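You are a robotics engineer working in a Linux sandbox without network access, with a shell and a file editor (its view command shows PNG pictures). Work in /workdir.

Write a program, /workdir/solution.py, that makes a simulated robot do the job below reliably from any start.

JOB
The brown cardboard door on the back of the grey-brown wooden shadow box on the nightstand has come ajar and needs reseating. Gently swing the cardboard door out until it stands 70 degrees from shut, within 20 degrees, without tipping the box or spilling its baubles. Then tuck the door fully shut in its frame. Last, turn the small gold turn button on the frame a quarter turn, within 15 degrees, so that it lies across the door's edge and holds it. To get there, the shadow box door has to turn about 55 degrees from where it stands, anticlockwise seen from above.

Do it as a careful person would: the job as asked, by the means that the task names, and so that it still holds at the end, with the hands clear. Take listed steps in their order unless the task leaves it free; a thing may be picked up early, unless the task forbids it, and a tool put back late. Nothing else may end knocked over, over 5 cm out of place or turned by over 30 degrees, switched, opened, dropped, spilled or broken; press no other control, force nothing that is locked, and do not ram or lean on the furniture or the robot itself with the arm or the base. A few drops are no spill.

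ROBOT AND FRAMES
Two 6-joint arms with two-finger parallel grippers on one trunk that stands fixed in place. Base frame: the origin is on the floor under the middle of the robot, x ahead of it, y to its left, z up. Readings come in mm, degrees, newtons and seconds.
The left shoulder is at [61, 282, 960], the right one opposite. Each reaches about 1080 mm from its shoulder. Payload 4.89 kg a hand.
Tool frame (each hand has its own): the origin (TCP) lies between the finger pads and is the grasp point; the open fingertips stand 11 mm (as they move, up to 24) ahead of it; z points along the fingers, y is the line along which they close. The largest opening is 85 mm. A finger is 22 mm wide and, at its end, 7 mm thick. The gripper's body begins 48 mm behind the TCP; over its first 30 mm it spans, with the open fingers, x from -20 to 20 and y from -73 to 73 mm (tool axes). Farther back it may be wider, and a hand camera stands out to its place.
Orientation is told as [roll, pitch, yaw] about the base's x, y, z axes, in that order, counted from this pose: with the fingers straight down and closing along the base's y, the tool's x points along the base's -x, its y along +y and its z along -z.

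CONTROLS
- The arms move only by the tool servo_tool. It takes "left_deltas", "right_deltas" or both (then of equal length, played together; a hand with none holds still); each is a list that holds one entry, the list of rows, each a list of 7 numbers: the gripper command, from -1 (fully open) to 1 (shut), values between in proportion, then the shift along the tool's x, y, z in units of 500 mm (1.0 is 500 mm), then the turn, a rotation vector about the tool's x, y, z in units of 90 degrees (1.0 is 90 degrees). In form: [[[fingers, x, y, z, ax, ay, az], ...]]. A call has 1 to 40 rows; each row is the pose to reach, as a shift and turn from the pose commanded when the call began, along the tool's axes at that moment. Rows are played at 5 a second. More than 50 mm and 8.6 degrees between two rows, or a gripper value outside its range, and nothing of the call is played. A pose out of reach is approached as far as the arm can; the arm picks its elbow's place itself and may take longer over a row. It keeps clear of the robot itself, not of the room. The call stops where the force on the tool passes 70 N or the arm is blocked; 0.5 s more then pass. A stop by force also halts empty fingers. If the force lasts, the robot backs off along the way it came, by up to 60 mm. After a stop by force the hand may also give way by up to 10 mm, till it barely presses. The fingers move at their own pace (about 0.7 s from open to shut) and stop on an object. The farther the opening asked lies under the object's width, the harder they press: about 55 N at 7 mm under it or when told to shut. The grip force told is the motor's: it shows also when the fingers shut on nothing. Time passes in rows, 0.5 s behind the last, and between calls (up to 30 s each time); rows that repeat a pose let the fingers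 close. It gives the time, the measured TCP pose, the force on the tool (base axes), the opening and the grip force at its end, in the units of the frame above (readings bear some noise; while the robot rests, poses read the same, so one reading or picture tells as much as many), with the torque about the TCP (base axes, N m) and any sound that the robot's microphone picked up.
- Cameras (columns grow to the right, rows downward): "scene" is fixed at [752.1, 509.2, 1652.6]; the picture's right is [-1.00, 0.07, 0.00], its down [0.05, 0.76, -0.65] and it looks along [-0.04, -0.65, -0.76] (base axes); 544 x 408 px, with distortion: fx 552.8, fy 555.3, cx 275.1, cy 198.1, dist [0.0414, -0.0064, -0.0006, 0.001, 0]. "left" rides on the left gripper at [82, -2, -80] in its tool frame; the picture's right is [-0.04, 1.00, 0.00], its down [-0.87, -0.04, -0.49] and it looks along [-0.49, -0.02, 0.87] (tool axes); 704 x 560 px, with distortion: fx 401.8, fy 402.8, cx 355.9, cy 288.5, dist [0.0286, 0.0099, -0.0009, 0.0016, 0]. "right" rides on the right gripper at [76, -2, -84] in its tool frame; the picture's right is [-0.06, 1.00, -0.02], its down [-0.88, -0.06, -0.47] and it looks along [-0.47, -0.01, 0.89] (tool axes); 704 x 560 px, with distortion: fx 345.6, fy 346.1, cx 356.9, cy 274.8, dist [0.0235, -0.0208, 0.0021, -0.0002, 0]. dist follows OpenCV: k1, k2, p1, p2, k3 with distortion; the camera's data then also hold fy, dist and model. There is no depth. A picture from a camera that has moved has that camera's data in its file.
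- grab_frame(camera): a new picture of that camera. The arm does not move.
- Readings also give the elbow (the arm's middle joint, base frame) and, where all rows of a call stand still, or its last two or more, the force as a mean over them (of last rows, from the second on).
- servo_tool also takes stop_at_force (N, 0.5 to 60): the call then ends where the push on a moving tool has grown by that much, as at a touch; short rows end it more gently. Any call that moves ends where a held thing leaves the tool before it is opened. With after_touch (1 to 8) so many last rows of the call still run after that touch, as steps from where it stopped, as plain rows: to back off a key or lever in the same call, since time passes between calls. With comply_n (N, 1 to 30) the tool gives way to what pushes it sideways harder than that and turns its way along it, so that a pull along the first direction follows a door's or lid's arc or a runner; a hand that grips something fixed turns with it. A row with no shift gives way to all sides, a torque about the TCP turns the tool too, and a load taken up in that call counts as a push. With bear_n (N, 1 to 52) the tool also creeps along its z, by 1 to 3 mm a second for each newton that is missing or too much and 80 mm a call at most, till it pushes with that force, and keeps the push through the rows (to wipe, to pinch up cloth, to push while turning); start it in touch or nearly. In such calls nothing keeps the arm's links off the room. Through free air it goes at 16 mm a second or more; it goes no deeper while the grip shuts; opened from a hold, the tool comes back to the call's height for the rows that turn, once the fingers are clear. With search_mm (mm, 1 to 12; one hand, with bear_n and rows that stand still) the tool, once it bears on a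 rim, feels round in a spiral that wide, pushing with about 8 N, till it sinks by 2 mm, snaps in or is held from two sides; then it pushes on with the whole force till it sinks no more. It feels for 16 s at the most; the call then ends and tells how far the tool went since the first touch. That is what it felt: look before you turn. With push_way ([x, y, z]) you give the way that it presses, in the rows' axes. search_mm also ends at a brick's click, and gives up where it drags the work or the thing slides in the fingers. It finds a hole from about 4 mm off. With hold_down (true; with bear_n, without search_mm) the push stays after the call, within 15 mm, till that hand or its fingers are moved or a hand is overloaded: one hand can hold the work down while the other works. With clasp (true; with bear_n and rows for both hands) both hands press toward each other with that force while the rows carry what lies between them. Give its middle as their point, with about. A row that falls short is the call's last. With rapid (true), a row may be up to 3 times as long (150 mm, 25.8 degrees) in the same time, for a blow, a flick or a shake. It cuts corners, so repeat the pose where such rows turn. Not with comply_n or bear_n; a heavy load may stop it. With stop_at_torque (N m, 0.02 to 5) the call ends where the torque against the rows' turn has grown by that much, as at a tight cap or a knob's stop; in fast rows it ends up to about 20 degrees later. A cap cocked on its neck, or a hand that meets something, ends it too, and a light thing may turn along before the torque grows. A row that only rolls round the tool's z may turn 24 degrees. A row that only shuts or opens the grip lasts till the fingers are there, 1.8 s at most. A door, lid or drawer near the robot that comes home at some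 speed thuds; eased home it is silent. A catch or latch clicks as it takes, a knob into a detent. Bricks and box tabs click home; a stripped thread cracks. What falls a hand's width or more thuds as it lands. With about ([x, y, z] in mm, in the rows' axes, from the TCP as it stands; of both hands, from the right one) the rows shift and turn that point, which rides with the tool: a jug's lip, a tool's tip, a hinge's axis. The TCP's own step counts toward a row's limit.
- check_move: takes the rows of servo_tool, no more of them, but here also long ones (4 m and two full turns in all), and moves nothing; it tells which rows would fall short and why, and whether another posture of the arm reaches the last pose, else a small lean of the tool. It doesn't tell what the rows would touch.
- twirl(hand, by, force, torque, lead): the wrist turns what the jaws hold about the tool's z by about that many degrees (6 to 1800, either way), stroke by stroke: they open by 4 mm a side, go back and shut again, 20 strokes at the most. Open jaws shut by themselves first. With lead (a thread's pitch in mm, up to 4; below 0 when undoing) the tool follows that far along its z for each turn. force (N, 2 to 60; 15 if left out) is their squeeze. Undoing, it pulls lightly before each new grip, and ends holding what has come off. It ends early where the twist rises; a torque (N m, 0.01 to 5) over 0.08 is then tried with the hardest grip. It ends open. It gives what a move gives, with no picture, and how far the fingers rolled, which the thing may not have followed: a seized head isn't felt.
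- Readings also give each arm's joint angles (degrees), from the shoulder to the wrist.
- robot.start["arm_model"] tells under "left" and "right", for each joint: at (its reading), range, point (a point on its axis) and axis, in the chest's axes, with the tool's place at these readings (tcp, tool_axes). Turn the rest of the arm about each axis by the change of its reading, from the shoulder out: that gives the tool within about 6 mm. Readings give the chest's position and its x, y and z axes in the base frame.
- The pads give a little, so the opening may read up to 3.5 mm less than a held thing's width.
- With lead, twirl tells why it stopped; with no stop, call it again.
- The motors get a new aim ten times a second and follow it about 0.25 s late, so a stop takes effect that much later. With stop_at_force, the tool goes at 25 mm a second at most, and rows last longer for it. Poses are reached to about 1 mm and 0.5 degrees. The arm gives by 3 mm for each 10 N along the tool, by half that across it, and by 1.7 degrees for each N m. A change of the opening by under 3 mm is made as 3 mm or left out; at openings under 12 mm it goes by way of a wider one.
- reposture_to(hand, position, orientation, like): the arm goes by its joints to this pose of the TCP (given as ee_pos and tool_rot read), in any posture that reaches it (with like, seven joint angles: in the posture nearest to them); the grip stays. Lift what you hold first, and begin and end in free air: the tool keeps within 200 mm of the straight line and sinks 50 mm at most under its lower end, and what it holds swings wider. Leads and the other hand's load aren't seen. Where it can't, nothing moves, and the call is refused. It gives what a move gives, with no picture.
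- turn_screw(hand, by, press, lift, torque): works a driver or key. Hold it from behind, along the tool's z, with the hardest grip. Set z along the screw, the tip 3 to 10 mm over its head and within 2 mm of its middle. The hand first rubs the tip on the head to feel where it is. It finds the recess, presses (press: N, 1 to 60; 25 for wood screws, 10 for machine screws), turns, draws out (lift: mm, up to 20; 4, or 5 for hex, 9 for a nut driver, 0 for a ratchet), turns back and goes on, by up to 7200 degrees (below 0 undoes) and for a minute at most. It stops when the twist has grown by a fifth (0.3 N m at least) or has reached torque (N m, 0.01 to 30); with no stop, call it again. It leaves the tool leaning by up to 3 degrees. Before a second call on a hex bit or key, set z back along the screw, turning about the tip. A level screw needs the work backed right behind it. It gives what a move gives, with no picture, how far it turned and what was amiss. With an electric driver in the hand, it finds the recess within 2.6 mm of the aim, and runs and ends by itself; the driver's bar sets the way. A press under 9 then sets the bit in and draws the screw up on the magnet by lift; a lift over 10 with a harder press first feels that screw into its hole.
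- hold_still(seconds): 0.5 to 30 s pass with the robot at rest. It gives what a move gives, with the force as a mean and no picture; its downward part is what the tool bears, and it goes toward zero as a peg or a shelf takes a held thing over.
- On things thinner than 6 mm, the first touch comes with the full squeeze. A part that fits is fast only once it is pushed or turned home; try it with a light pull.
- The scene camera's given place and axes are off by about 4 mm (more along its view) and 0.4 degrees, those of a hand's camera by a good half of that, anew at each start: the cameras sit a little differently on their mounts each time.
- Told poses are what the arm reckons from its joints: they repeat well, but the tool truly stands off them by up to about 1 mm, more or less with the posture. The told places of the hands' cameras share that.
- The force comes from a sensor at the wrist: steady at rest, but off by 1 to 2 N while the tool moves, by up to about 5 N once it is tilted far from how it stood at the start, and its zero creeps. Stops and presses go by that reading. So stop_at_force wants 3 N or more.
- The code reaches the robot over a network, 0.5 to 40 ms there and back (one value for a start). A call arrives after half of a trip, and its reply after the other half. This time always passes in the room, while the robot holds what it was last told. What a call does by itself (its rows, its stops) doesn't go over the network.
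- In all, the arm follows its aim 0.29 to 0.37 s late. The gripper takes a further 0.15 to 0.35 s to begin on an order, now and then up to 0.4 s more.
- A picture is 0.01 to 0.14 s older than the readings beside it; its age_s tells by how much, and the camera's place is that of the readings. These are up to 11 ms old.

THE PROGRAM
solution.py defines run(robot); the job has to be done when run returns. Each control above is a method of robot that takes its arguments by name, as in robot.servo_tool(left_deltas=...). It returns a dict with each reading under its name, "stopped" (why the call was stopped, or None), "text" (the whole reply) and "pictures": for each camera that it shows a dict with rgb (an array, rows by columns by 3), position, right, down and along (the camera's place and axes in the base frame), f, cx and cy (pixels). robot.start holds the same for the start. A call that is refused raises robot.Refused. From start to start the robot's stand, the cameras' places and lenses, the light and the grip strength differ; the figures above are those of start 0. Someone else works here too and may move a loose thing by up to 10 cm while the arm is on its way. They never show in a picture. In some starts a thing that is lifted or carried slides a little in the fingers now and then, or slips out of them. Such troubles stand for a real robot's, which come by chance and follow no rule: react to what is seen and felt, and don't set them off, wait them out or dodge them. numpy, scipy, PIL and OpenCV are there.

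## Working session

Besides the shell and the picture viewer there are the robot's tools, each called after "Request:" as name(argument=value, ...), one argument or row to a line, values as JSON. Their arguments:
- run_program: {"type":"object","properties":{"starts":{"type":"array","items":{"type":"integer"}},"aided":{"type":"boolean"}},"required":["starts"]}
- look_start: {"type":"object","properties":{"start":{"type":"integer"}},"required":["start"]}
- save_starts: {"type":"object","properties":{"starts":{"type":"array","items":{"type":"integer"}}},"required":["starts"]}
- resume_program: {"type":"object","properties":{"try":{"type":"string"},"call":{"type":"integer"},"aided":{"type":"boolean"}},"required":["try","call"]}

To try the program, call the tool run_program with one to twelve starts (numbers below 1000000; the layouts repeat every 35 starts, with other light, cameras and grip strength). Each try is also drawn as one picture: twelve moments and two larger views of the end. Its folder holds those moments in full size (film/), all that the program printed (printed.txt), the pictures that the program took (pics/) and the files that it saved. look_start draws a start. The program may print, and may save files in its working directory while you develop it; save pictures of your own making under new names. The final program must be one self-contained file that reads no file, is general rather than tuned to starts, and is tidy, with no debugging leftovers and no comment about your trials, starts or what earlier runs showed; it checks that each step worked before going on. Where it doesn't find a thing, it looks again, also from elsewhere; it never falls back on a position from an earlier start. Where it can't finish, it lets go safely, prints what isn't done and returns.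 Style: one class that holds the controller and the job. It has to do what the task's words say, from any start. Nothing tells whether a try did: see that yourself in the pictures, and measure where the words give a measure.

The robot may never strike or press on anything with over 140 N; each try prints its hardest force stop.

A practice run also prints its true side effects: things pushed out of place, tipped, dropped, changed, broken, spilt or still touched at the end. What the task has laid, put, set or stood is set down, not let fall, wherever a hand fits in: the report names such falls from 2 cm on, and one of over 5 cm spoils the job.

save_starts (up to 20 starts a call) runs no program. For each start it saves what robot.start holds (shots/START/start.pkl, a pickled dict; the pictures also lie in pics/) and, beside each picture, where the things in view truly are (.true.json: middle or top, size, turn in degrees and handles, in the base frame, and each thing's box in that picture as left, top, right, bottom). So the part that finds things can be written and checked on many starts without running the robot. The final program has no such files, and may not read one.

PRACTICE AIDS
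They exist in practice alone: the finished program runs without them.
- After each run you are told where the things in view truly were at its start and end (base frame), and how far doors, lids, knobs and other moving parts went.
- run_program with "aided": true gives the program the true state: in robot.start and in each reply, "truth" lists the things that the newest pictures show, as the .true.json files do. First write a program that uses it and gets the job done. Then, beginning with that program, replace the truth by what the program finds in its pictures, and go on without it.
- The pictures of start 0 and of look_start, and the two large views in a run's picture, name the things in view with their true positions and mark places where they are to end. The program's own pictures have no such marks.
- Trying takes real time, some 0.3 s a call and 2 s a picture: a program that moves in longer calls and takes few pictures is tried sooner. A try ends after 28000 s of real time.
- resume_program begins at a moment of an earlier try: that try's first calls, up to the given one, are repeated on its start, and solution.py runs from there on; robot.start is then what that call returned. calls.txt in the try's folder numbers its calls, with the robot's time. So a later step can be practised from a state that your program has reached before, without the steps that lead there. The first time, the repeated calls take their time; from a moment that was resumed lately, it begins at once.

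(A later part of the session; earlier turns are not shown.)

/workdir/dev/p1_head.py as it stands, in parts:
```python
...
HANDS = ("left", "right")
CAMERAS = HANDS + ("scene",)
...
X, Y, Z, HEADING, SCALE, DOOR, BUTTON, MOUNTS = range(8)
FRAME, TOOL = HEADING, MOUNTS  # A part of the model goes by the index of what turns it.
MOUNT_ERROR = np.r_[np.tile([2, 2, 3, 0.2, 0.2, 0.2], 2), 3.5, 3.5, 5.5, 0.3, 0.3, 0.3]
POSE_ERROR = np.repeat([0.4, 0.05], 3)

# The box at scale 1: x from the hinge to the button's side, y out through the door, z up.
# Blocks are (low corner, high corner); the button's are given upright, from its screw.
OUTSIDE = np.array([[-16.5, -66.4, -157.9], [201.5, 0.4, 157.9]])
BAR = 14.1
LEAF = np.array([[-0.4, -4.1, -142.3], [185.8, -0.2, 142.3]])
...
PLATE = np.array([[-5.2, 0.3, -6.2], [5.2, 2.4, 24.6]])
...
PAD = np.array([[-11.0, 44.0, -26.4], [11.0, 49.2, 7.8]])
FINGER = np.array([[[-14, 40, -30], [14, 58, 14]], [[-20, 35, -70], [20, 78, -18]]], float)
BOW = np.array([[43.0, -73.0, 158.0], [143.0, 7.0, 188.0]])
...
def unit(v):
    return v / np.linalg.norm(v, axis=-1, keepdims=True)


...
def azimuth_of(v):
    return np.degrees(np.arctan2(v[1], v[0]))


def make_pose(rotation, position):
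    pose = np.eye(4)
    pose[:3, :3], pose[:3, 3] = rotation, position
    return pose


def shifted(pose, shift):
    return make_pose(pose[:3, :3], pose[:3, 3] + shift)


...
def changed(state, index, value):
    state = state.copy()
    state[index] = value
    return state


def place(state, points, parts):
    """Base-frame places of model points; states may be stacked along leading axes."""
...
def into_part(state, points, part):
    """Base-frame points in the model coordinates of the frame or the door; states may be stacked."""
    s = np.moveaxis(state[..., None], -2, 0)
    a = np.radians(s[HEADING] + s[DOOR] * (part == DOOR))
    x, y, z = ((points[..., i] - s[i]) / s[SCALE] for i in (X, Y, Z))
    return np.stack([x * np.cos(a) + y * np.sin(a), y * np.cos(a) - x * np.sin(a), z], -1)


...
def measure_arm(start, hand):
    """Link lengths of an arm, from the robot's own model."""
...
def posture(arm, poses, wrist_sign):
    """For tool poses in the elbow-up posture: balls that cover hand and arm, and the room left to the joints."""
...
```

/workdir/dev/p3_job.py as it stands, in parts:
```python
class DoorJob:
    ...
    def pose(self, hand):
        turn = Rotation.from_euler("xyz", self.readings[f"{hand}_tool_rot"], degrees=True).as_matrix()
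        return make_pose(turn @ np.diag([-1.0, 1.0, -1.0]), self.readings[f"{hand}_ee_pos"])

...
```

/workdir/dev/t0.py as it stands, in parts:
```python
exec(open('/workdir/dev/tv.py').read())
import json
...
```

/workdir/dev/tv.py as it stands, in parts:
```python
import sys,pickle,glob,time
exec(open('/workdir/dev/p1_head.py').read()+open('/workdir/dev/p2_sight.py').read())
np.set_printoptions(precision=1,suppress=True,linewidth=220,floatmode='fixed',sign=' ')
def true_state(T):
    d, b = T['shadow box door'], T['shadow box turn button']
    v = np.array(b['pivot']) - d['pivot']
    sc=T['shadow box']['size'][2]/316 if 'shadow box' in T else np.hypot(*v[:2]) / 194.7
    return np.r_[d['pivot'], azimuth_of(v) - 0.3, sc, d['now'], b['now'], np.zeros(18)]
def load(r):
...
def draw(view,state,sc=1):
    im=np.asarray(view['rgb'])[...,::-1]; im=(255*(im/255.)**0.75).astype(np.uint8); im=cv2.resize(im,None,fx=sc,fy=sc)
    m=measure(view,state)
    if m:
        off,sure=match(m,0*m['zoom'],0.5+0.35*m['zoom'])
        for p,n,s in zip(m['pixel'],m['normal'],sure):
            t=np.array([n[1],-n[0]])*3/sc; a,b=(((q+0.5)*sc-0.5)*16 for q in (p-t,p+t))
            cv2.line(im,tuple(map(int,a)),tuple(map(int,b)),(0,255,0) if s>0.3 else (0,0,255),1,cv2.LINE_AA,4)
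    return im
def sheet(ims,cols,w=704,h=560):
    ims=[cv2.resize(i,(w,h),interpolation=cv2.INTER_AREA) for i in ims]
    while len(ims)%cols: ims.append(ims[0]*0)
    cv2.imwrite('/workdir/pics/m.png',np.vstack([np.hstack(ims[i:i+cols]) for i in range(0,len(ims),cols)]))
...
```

View /workdir/pics/m.png

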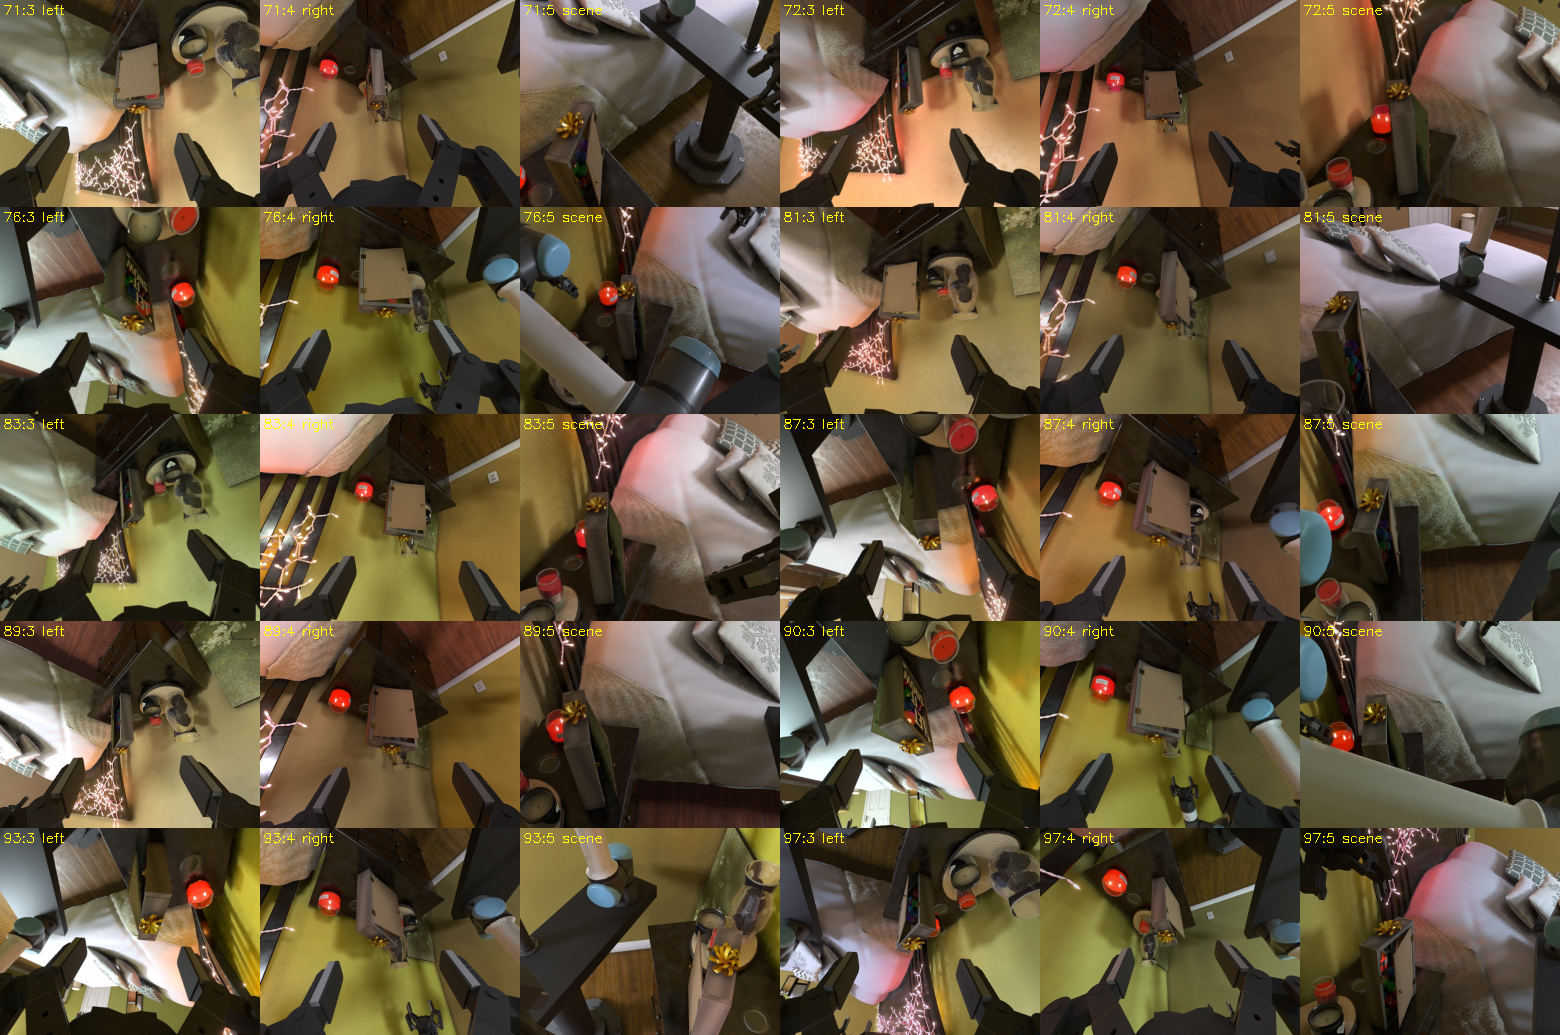

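```bash
cd /workdir; cat > dev/p2_sight.py <<'E'


def corners_of(block):
    return np.array(sorted(set(itertools.product(*block.T))))


def face_of(block, axis, side):
    return changed(block, (1 - side, axis), block[side, axis])


def wire_model():
    """The model's edges cut into pieces: their ends, their parts, the edges they belong to, and the solid blocks."""
    opening = OUTSIDE + np.array([[BAR, 0, BAR], [-BAR, 0, -BAR]])
    bars = [changed(OUTSIDE, (1 - side, axis), opening[side, axis]) for axis in (X, Z) for side in (0, 1)]
    outlines = [(FRAME, OUTSIDE), (FRAME, face_of(opening, Y, 0)), (FRAME, face_of(opening, Y, 1)), (DOOR, LEAF),
                (BUTTON, face_of(PLATE, Y, 1)), (TOOL, face_of(PAD, X, 1)), (TOOL, face_of(PAD, X, 1) * (1, -1, 1))]
    pieces = []
    for part, block in outlines:
        for a, b in itertools.combinations(corners_of(block), 2):
            length = np.linalg.norm(b - a)
            if np.count_nonzero(b - a) == 1 and length > 4.5:
                cuts = np.linspace(a, b, int(length / (30 if length > 50 else 13)) + 2)
                pieces += [(ends, part, len(pieces)) for ends in zip(cuts, cuts[1:])]
    return (*map(np.array, zip(*pieces)), [(DOOR, LEAF)] + [(FRAME, bar) for bar in bars])


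PIECES, PARTS, EDGES, SOLIDS = wire_model()


def project(view, state, points):
    """Pixels of base-frame points, with the camera as far off its given place as the state says."""
    mount = state[view["mount"]]
    axes = Rotation.from_rotvec(mount[3:], degrees=True).as_matrix() @ view["axes"]
    eye = view["position"] + mount[:3] @ view["axes"]
    x, y, z = np.moveaxis((points - eye.astype(points.dtype)) @ axes.T.astype(points.dtype), -1, 0)
    x, y = (np.clip(v / np.maximum(z, 1e-3), -1.5, 1.5) for v in (x, y))
    fx, fy, cx, cy, k1, k2, p1, p2, k3 = map(float, (view["f"], view["fy"], view["cx"], view["cy"], *view["dist"]))
    r = x * x + y * y
    gain = 1 + r * (k1 + r * (k2 + r * k3)) + 2 * (p1 * y + p2 * x)
    return np.stack([fx * (x * gain + p2 * r) + cx, fy * (y * gain + p1 * r) + cy], -1)


def make_view(camera, picture, tool, balls):
    """A picture made ready for fitting, given the pose of the hand that took it and balls that cover the other arms."""
    rgb = np.asarray(picture["rgb"], np.float32)
    first = MOUNTS + 6 * CAMERAS.index(camera)
    view = dict(picture, shade=np.log(cv2.GaussianBlur(rgb, (0, 0), 0.7) + 12), mount=slice(first, first + 6),
                axes=np.array([picture[key] for key in ("right", "down", "along")]), tool=tool)
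    free = np.pad(np.ones(np.subtract(rgb.shape[:2], 8), np.uint8), 4)
    for ball in balls:
        *across, depth = view["axes"] @ (ball[:3] - view["position"])
        if depth > max(ball[3], np.abs(across).max() / 1.5):
            centre = project(view, NO_STATE, ball[:3]).astype(int)
            cv2.circle(free, centre.tolist(), int(view["f"] * ball[3] / depth), 0, -1)
    if tool is not None:
        for block, side in itertools.product(FINGER, (1, -1)):
            outline = project(view, NO_STATE, carried(tool, corners_of(block) * (1, side, 1)))
            cv2.fillConvexPoly(free, cv2.convexHull(outline.astype(np.int32)), 0)
    return dict(view, free=free > 0)


def cells(view, pixels):
    """Rows and columns of pixels; those outside the picture fall on its border, which never counts as free."""
    return tuple(np.clip(pixels[..., 1 - i] + 0.5, 0, view["free"].shape[i] - 1).astype(np.int32) for i in (0, 1))


def hidden(view, state, points, solids):
    """Whether one of the model's solid blocks lies between the camera and each point."""
    covered = False
    for part, block in solids:
        local = into_part(state, points, part)
        rays = into_part(state, view["position"].astype(state.dtype), part) - local
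        enter, leave = 0, 1
        for axis in (X, Y, Z):
            ray = rays[..., axis] + (rays[..., axis] == 0)
            a, b = ((face - local[..., axis]) / ray for face in (block[:, axis] + (0.1, -0.1)).tolist())
            enter, leave = np.maximum(enter, np.minimum(a, b)), np.minimum(leave, np.maximum(a, b))
        covered = covered | (enter < leave)
    return covered


def line_odds(view, tolerance):
    """For each of several slants, the log odds that a straight edge runs near a pixel by more than chance."""
    if "lines" not in view:
        detector, shade = cv2.createLineSegmentDetector(), view["shade"]
        channels = (shade.mean(2) - 2.5) * 80, (shade[..., 0] - shade[..., 2]) * 80 + 80
        lines = [detector.detect(np.clip(channel, 0, 255).astype(np.uint8))[0] for channel in channels]
        lines = np.concatenate([np.zeros((0, 2, 2))] + [found.reshape(-1, 2, 2) for found in lines if found is not None])
        view["lines"] = lines[np.linalg.norm(lines[:, 1] - lines[:, 0], axis=1) > 12]
    slants = azimuth_of((view["lines"][:, 1] - view["lines"][:, 0]).T)
    odds = []
    for slant in np.arange(SLANTS) * 180 / SLANTS:
        drawn = np.ones(view["free"].shape, np.uint8)
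        alike = np.abs((slants - slant + 90) % 180 - 90) < 10 + tolerance
        cv2.polylines(drawn, list(np.round(view["lines"][alike]).astype(np.int32)), False, 0)
        near = np.exp(-0.5 * (np.minimum(cv2.distanceTransform(drawn, cv2.DIST_L2, 3) / tolerance, 6)) ** 2)
        odds.append(np.log(0.4 + 0.6 * near / (cv2.blur(near, (81, 81)) + 0.1)) * view["free"])
    return np.array(odds)


def bow_odds(view):
    """The log odds that a pixel is the middle of something yellow and crinkled, like the bow on the box."""
    red, green, blue = np.moveaxis(view["shade"], 2, 0)
    yellow = np.clip((np.minimum(red, green + 0.3) - blue - 0.6) / 0.6, 0, 1)
    crinkled = np.clip(np.sqrt(np.abs(cv2.cornerMinEigenVal(np.ascontiguousarray(green), 7))) / 0.12, 0, 1)
    return np.log(0.3 + 8 * cv2.GaussianBlur(yellow * crinkled ** 2, (0, 0), 9)) * view["free"]


def search(views, states, scatter, rng):
    """The likeliest state, bred from the given ones by keeping the best and scattering them ever less."""
    bow = place(states, BOW.mean(0), FRAME)[:, 0]
    bows = [bow_odds(view) for view in views]
    odds = sum(odds[cells(view, project(view, states[0], bow))] for view, odds in zip(views, bows))
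    states = states[np.argsort(-odds - rng.gumbel(size=len(states)))[:12000]].astype(np.float32)
    some = np.flatnonzero(np.isin(PARTS, (FRAME, DOOR)))[1::4]
    for tolerance, keep, spread in ((9, 800, 1.0), (9, 500, 0.7), (5, 300, 0.5), (5, 150, 0.3), (2.5, 80, 0.2),
                                    (2.5, 40, 0.1), (2.5, 1, 0.0)):
        ends = np.array([place(states, PIECES[some, i], PARTS[some]) for i in (0, 1)])
        bow, score = place(states, BOW.mean(0), FRAME)[:, 0], 0
        for view, odds in zip(views, bows):
            a, b = project(view, states[0], ends)
            slant = np.round(azimuth_of((b - a).T).T * SLANTS / 180).astype(int) % SLANTS
            seen = ~hidden(view, states, ends.mean(0), ((FRAME, OUTSIDE), (DOOR, LEAF)))
            score = score + (line_odds(view, tolerance)[(slant, *cells(view, (a + b) / 2))] * seen).sum(1)
            score = score + 4 * odds[cells(view, project(view, states[0], bow))]
        states = np.repeat(states[np.argsort(-score)[:keep], None], 12, 1)
        states[:, 1:, :MOUNTS] += rng.normal(size=(keep, 11, MOUNTS)) * rng.random((keep, 11, 1)) * spread * scatter
        states = states.reshape(12 * keep, -1)
    LAST['score'] = score.max()
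    return states[0].astype(float)


def piece_points(view, state, points):
    """Base-frame places of one point on each piece of the wire model."""
    placed = place(state, points, PARTS)
    if view["tool"] is not None:
        placed[PARTS == TOOL] = carried(view["tool"], points[PARTS == TOOL])
    return placed


def find_edges(view, ends, normals, reach=26, count=10):
    """The clearest edges beside each line in the picture: their offsets in pixels and their clearness from 0 to 1."""
    along = np.linspace(ends[0], ends[1], 20, axis=1)[:, 2:-2]
    grid = along[:, :, None] + np.arange(-reach - 2, reach + 3)[:, None] * normals[:, None, None]
    strips = cv2.remap(view["shade"], grid.reshape(len(grid), -1, 2).astype(np.float32), None, cv2.INTER_LINEAR,
                       borderMode=cv2.BORDER_REPLICATE).reshape(*grid.shape[:3], 3)
    slope = strips[:, :, 2:] - strips[:, :, :-2]
    strength, roughness = np.linalg.norm(slope.mean(1), axis=-1), np.linalg.norm(slope.std(1), axis=-1)
    before, peak, after = strength[:, :-2], strength[:, 1:-1], strength[:, 2:]
    clearness = (peak > before) * (peak >= after) * peak ** 2 / (peak ** 2 + roughness[:, 1:-1] ** 2 + 0.1 ** 2)
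    fraction = np.clip((after - before) / np.maximum(2 * peak - before - after, 1e-6), -1, 1) / 2
    best = np.argsort(-clearness, 1)[:, :count]
    return best - reach + np.take_along_axis(fraction, best, 1), np.take_along_axis(clearness, best, 1)


def measure(view, state, parts):
    """For the pieces of these parts that are in sight: the edges beside them, and how each unknown shifts them."""
    middles = PIECES.mean(1)
    points = piece_points(view, state, middles)
    ends = np.array([project(view, state, piece_points(view, state, PIECES[:, i])) for i in (0, 1)])
    free = view["free"][cells(view, ends)].all(0) & ~hidden(view, state, points, SOLIDS)
    seen = np.where(PARTS == TOOL, view["tool"] is not None, free)
    seen &= np.isin(PARTS, parts) & (np.linalg.norm(ends[1] - ends[0], axis=1) > 6)
    if not seen.any():
        return None
    normals = unit((ends[1] - ends[0])[seen]) @ np.array([[0, 1], [-1, 0]])
    nudged = state + 1e-3 * np.vstack([np.eye(len(state)), NO_STATE])
    pixels = np.array([project(view, s, piece_points(view, s, middles)[seen]) for s in nudged])
    offsets, clearness = find_edges(view, ends[:, seen], normals)
    zoom = view["f"] / ((points[seen] - view["position"]) @ view["axes"][2])
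    return dict(slopes=1e3 * ((pixels[:-1] - pixels[-1]) * normals).sum(-1).T, offsets=offsets, clearness=clearness,
                tolerance=0.5 + 0.35 * zoom, part=PARTS[seen], edge=EDGES[seen],
                zoom=zoom, seen=np.flatnonzero(seen), pixel=pixels[-1], normal=normals)


def match(found, shifts, widen=1.0):
    """For pieces shifted by so many pixels: the offsets of the edges they take, and how sure each match is."""
    miss = (found["offsets"] - np.expand_dims(shifts, -1)) / (widen * found["tolerance"][:, None])
    fit = found["clearness"] * np.exp(-0.5 * np.minimum(miss ** 2, 50))
    return found["offsets"][np.arange(fit.shape[-2]), fit.argmax(-1)], fit.max(-1)


def best_basin(found, step, covariance, rng, tries=80):
    """The step of the state that matches the most edges, among fits begun all over its uncertainty."""
    slopes, prior = found["slopes"], np.linalg.inv(covariance)
    for _ in range(3):
        scatter = rng.normal(size=(tries, len(step))) * (rng.random((tries, len(step))) < rng.random((tries, 1)))
        steps = step + 1.3 * scatter @ np.linalg.cholesky(covariance).T
        for widen in (3, 2, 1.5, 1, 1):
            offsets, sure = match(found, steps @ slopes.T, widen)
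            weighted = slopes.T * (sure / (sure + 0.2) / (widen * found["tolerance"]) ** 2 / 3)[:, None]
            steps = np.linalg.solve(weighted @ slopes + prior, weighted @ offsets[..., None])[..., 0]
        steps[0] = step
        sure = match(found, steps @ slopes.T)[1]
        step = steps[np.argmax(np.log(sure + 0.2).sum(1) / 3 - 0.5 * (steps @ prior * steps).sum(1))]
    return step


def fit_model(views, state, expected, covariance, rng, parts=(FRAME, DOOR, BUTTON, TOOL)):
    """The estimate and its covariance from what was expected and the edges in the views, sought around a state."""
    for explore in (True, False, False):
        measured = [(view, found) for view in views if (found := measure(view, state, parts))]
        found = {key: np.concatenate([m[key] for _, m in measured]) for key in measured[0][1]}
        shifts = found["slopes"] @ (state - expected)
        found["offsets"] += shifts[:, None]
        if explore:
            state = expected + best_basin(found, state - expected, covariance, rng)
            continue
        # Pieces share the error of the hand's told pose and that of their edge's place.
        shared = []
        for view, m in measured:
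            sway = m["slopes"][:, view["mount"]] * POSE_ERROR * (m["part"] != TOOL)[:, None]
            shared.append(sway @ sway.T + np.equal.outer(m["edge"], m["edge"]) * np.outer(*[0.6 * m["tolerance"]] * 2))
        link = found["slopes"] @ covariance
        spread = link @ found["slopes"].T + block_diag(*shared)
        for _ in range(2):
            offsets, sure = match(found, shifts)
            gain = np.linalg.solve(spread + np.diag(0.5 ** 2 / (sure ** 2 + 1e-6)), link).T
            state = expected + gain @ offsets
            shifts = found["slopes"] @ (state - expected)
    return state, covariance - gain @ link


def support(views, state, part):
    """The share of a part's pieces in sight that lie on edges in these views."""
    sure = [match(found, 0.0)[1] for view in views if (found := measure(view, state, [part]))]
    return sum(map(np.sum, sure)) / (sum(map(len, sure)) + 1)
LAST = {}
E
python3 - <<'E'
s=open('/workdir/dev/p1_head.py').read()
s=s.replace("POSE_ERROR = np.repeat([0.4, 0.05], 3)\n","POSE_ERROR = np.repeat([0.4, 0.05], 3)\nNO_STATE = np.zeros(MOUNTS + len(MOUNT_ERROR))\nSLANTS = 12\n")
s=s.replace('''def shifted(pose''','''def carried(pose, points):
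    return points @ pose[:3, :3].T + pose[:3, 3]


def shifted(pose''')
open('/workdir/dev/p1_head.py','w').write(s)
s=open('/workdir/dev/tv.py').read()
s=s.replace("m=measure(view,state)","m=measure(view,state,(FRAME,DOOR,BUTTON,TOOL))").replace("match(m,0*m['zoom'],0.5+0.35*m['zoom'])","match(m,0.)")
s+='''def start_views(i):
    import json
    s=pickle.load(open(f'/workdir/shots/{i}/start.pkl','rb')); T={}
    for c in CAMERAS: T.update({t['name']:t for t in json.load(open(f'/workdir/shots/{i}/pics/000_{c}.true.json'))['things']})
    P={h:make_pose(Rotation.from_euler('xyz',s[h+'_tool_rot'],degrees=True).as_matrix()@np.diag([-1.,1,-1]),s[h+'_ee_pos']) for h in HANDS}
    return [make_view(c,s['pictures'][c],P.get(c),np.vstack([posture(measure_arm(s,h),P[h][None],1)[0][0] for h in HANDS if h!=c])) for c in CAMERAS],true_state(T)
def anywhere(st,rng,n=400000):
    S=np.tile(st.astype(np.float32),(n,1)); S[:,:7]=rng.uniform([350,-650,650,-75,0.86,5,90],[1250,650,1100,75,1.12,28,90],(n,7))
    S[:,HEADING]+=azimuth_of(S.T)+90
    return S
'''
open('/workdir/dev/tv.py','w').write(s)
E
cat > dev/t3.py <<'E'
exec(open('/workdir/dev/tv.py').read())
rng=np.random.default_rng(0); ims=[]
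for i in range(int(sys.argv[1]),int(sys.argv[2])):
    V,T=start_views(i); t=time.time()
    st,cov=fit_model(V,changed(NO_STATE,SCALE,1),changed(NO_STATE,SCALE,1),np.diag(np.r_[5,5,5,2,0.015,3,5,MOUNT_ERROR]**2),rng,[TOOL])
    ts=[support([v],st,TOOL) for v in V[:2]]
    g=search(V,anywhere(st,rng),np.array([25,25,25,10,0.04,5,0]),rng); e=(g-T)[:6]; e[4]*=100
    b=bow_odds(V[2])
    print(i,'tool %.2f %.2f'%tuple(ts),e,'score %.0f'%LAST['score'],'bow %.2f max %.2f'%(b[cells(V[2],project(V[2],T,place(T,BOW.mean(0),FRAME)[0]))],b.max()),'%.1fs'%(time.time()-t),flush=True)
E
python3 dev/t3.py 0 35
```

```text
0 tool 0.56 0.88 [  8.9 -13.4 -23.6   0.8   3.9   0.2] score 29 bow 1.66 max 1.73 1.8s
1 tool 0.65 0.84 [ 1.1 -1.6  6.6  0.3  1.5 -1.8] score 29 bow 1.78 max 1.79 1.6s
2 tool 0.92 0.84 [-10.6  12.9   1.9  -1.1  -3.5   0.2] score 36 bow 1.72 max 1.73 1.6s
3 tool 0.88 0.86 [  1.5   3.9 -11.1   1.9  -0.5   0.4] score 43 bow 0.92 max 1.22 1.6s
4 tool 0.91 0.81 [ 0.6 -1.1 -7.1 -1.4 -6.3 -6.8] score 25 bow 1.70 max 1.80 1.6s
5 tool 0.92 0.83 [  0.3  -1.2 -10.4  -0.2  -0.8   3.2] score 40 bow 1.75 max 1.76 1.7s
6 tool 0.82 0.87 [ 2.6  3.4 -5.6  0.2  1.1  0.6] score 34 bow 1.86 max 1.88 1.7s
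7 tool 0.92 0.81 [ 4.7  1.6 -2.9 -1.4 -0.2  1.2] score 35 bow 1.83 max 1.87 1.7s
8 tool 0.91 0.60 [-1.9  2.9  4.0 -0.7  1.6  0.0] score 40 bow 1.64 max 1.69 1.7s
9 tool 0.89 0.84 [ 4.3 -2.3 -3.0  4.3 -0.8  0.2] score 28 bow 1.79 max 1.82 1.7s
10 tool 0.81 0.78 [ 1.1 -0.0 -7.7 -1.0  3.5 -0.8] score 26 bow 1.68 max 1.70 1.7s
11 tool 0.90 0.84 [-0.5  3.8  2.0 -6.5 -0.2  6.2] score 32 bow 1.82 max 1.83 1.7s
12 tool 0.61 0.82 [ 4.2 -0.1  1.0  0.2 -0.7 -0.1] score 27 bow 1.47 max 1.50 1.7s
13 tool 0.92 0.87 [-6.4  0.0  2.5 -0.1  0.1 -6.2] score 34 bow 1.77 max 1.79 1.8s
14 tool 0.93 0.77 [ 0.7  2.6  4.8 -0.0 -2.2  0.9] score 40 bow 1.81 max 1.81 1.8s
15 tool 0.90 0.86 [  8.1   0.4 -30.9   0.7   4.4   1.2] score 31 bow 1.41 max 1.97 1.8s
16 tool 0.56 0.86 [-47.0  24.0  33.4   0.2 -12.4   1.9] score 25 bow 1.69 max 1.76 1.7s
17 tool 0.87 0.79 [11.5 -2.6 -8.6  1.9  2.1  1.0] score 26 bow 1.67 max 1.68 1.8s
18 tool 0.65 0.84 [23.3 -8.5  6.2  7.0  7.8 -2.0] score 26 bow 1.79 max 1.88 1.8s
19 tool 0.57 0.62 [-2.9  3.0 34.4  0.5 -1.2  0.7] score 23 bow 1.79 max 1.99 1.7s
20 tool 0.83 0.77 [  3.8  -5.9 -14.0   0.8   2.1   1.6] score 44 bow 1.76 max 1.83 1.8s
21 tool 0.92 0.82 [ 3.4  1.3  2.7  0.1 -1.0  0.3] score 46 bow 1.73 max 1.73 1.8s
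22 tool 0.90 0.83 [ -4.4  -2.3 -14.3  -2.2  -1.9   1.0] score 39 bow 0.00 max 1.68 1.7s
23 tool 0.59 0.80 [ 584.9 -280.4   60.4   35.3  -13.8   -9.3] score 7 bow 1.57 max 1.57 1.6s
24 tool 0.87 0.90 [-9.1 -0.9 30.5  2.7  6.1 -2.0] score 29 bow 1.75 max 1.80 1.7s
25 tool 0.92 0.86 [-2.9 -0.1 -1.4 -6.1 -2.5  6.0] score 23 bow 1.79 max 1.80 1.7s
26 tool 0.66 0.87 [ 2.9  3.0 -8.4 -0.6  3.6  2.7] score 37 bow 1.75 max 1.77 1.6s
27 tool 0.91 0.91 [  1.5  -1.6 -10.9   1.6   4.9  -2.3] score 40 bow 1.76 max 1.82 1.6s
28 tool 0.88 0.54 [ 1.3  6.1 -0.5 -1.0 -5.0  1.5] score 29 bow 1.79 max 1.80 1.6s
29 tool 0.89 0.55 [-2.9 16.0 10.6 -1.7 -2.7  0.9] score 24 bow 1.75 max 1.76 1.6s
30 tool 0.83 0.83 [ 7.3  0.4 -9.8  1.0  0.7 -1.1] score 39 bow 1.71 max 1.72 1.7s
31 tool 0.49 0.83 [-3.2 -0.4  1.1  0.2  2.7 -0.9] score 30 bow 1.74 max 1.76 1.6s
32 tool 0.91 0.84 [-1.9 -4.9 -2.6 -1.6  2.5  0.5] score 40 bow 1.85 max 1.88 1.7s
33 tool 0.91 0.84 [ 4.6  9.4 -3.8  1.9 -2.0 -1.2] score 31 bow 1.46 max 1.69 1.7s
34 tool 0.84 0.79 [-1.4  0.1 -1.9 -1.3  1.0  1.4] score 40 bow 1.79 max 1.92 1.7s
```

```bash
cd /workdir; sed -i 's/def best_basin(found, step, covariance, rng, tries=80):/def best_basin(found, step, covariance, rng):/; s/    slopes, prior = found\["slopes"\], np.linalg.inv(covariance)/    slopes, prior = found["slopes"], np.linalg.inv(covariance)\n    tries = 60 + 15000 \/\/ len(slopes)/' dev/p2_sight.py; cat > dev/t4.py <<'E'
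exec(open('/workdir/dev/tv.py').read())
rng=np.random.default_rng(0); ims=[]; out=[]
for i in range(35):
    V,T=start_views(i); st=changed(NO_STATE,SCALE,1); cov=np.diag(np.r_[5,5,5,2,0.015,3,5,MOUNT_ERROR]**2)
    for v in V[:2]:
        st,cov=fit_model([v],st,st,cov,rng,[TOOL]); out.append(support([v],st,TOOL))
    if i in (23,16):
        T[7:]=st[7:]
        for v in V:
            line_odds(v,3); im=draw(v,T); cv2.polylines(im,list(np.round(v['lines']).astype(np.int32)),False,(255,255,0)); ims.append(im)
print(np.sort(out)[:10]*100); sheet(ims,3,528,420)
E
python3 dev/t4.py
```

```text
[ 54.2  55.1  55.8  56.5  57.1  59.0  59.5  61.4  61.4  62.1]
```

View /workdir/pics/m.png

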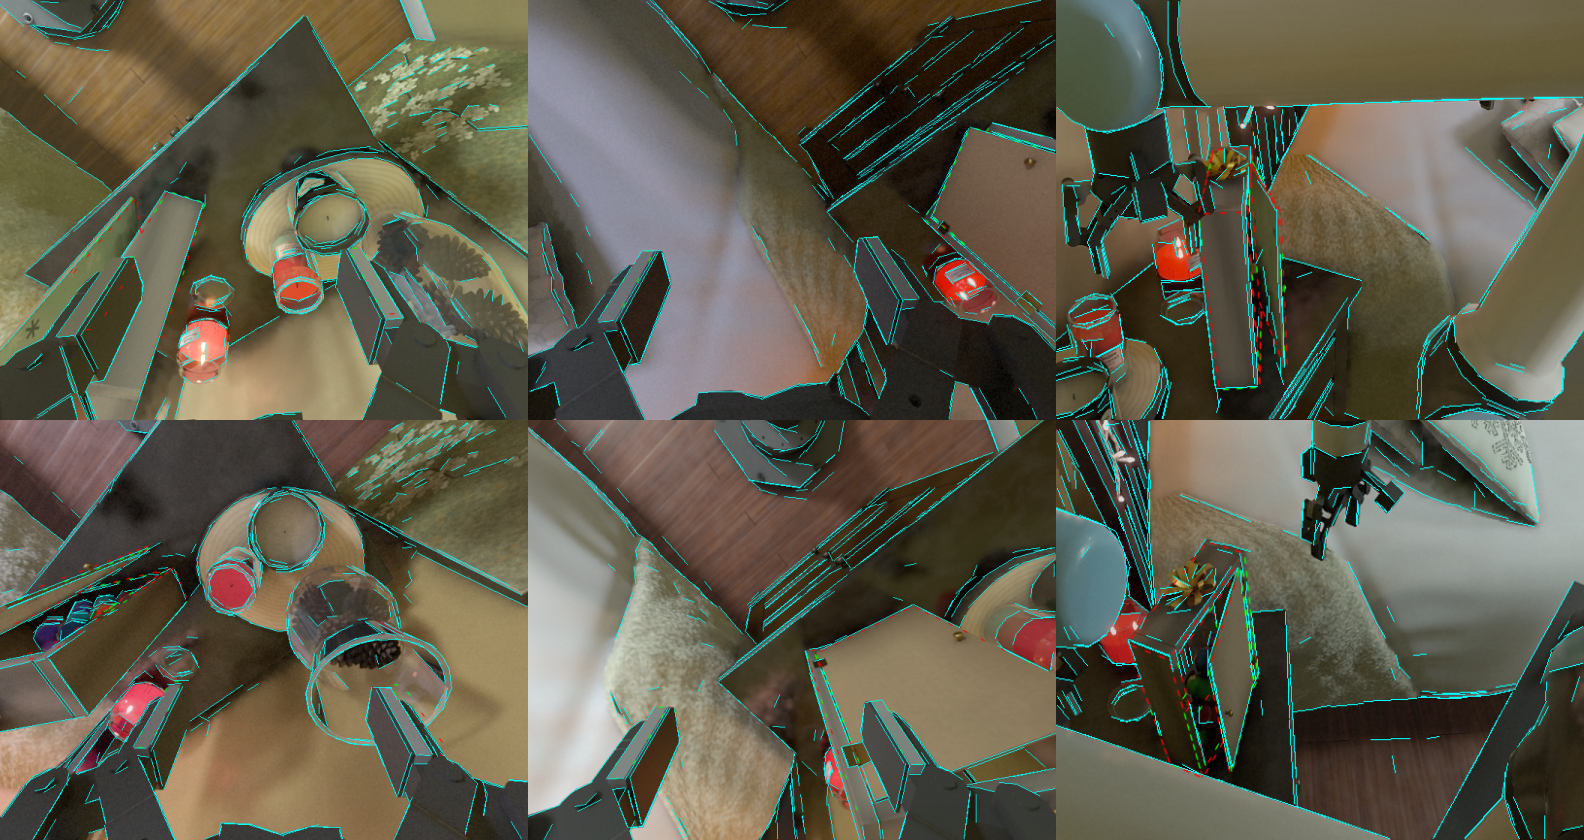

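```bash
cd /workdir; python3 - <<'E'
s=open('/workdir/dev/p2_sight.py').read()
s=s.replace('found["tolerance"]) ** 2 / 3)[:, None]','found["tolerance"]) ** 2)[:, None]').replace("np.log(sure + 0.2).sum(1) / 3 - 0.5","np.log(sure + 0.2).sum(1) - 0.5")
s=s.replace("return np.log(0.3 + 8 * cv2","return 4 * np.log(0.3 + 8 * cv2").replace("score + 4 * odds[","score + odds[")
open('/workdir/dev/p2_sight.py','w').write(s)
s=open('/workdir/dev/t4.py').read()
s=s.replace("out.append(support([v],st,TOOL))","out.append(support([v],st,TOOL))\n        if out[-1]<0.75: print(i,st[v['mount']],'%.2f'%out[-1]); ims.append(draw(v,st,2)[600:1120,150:1400])").replace("if i in (23,16)","if 0").replace("sheet(ims,3,528,420)","ims and sheet(ims[:2],1,1250,520)")
open('/workdir/dev/t4.py','w').write(s)
E
python3 dev/t4.py
```

```text
1 [ 3.3 -0.3  0.1  0.0 -0.1  0.0] 0.65
19 [ 2.7  1.9 -0.4  0.1 -0.1  0.0] 0.66
[ 65.4  66.0  76.6  76.7  78.1  78.5  79.2  79.2  79.6  80.7]
```

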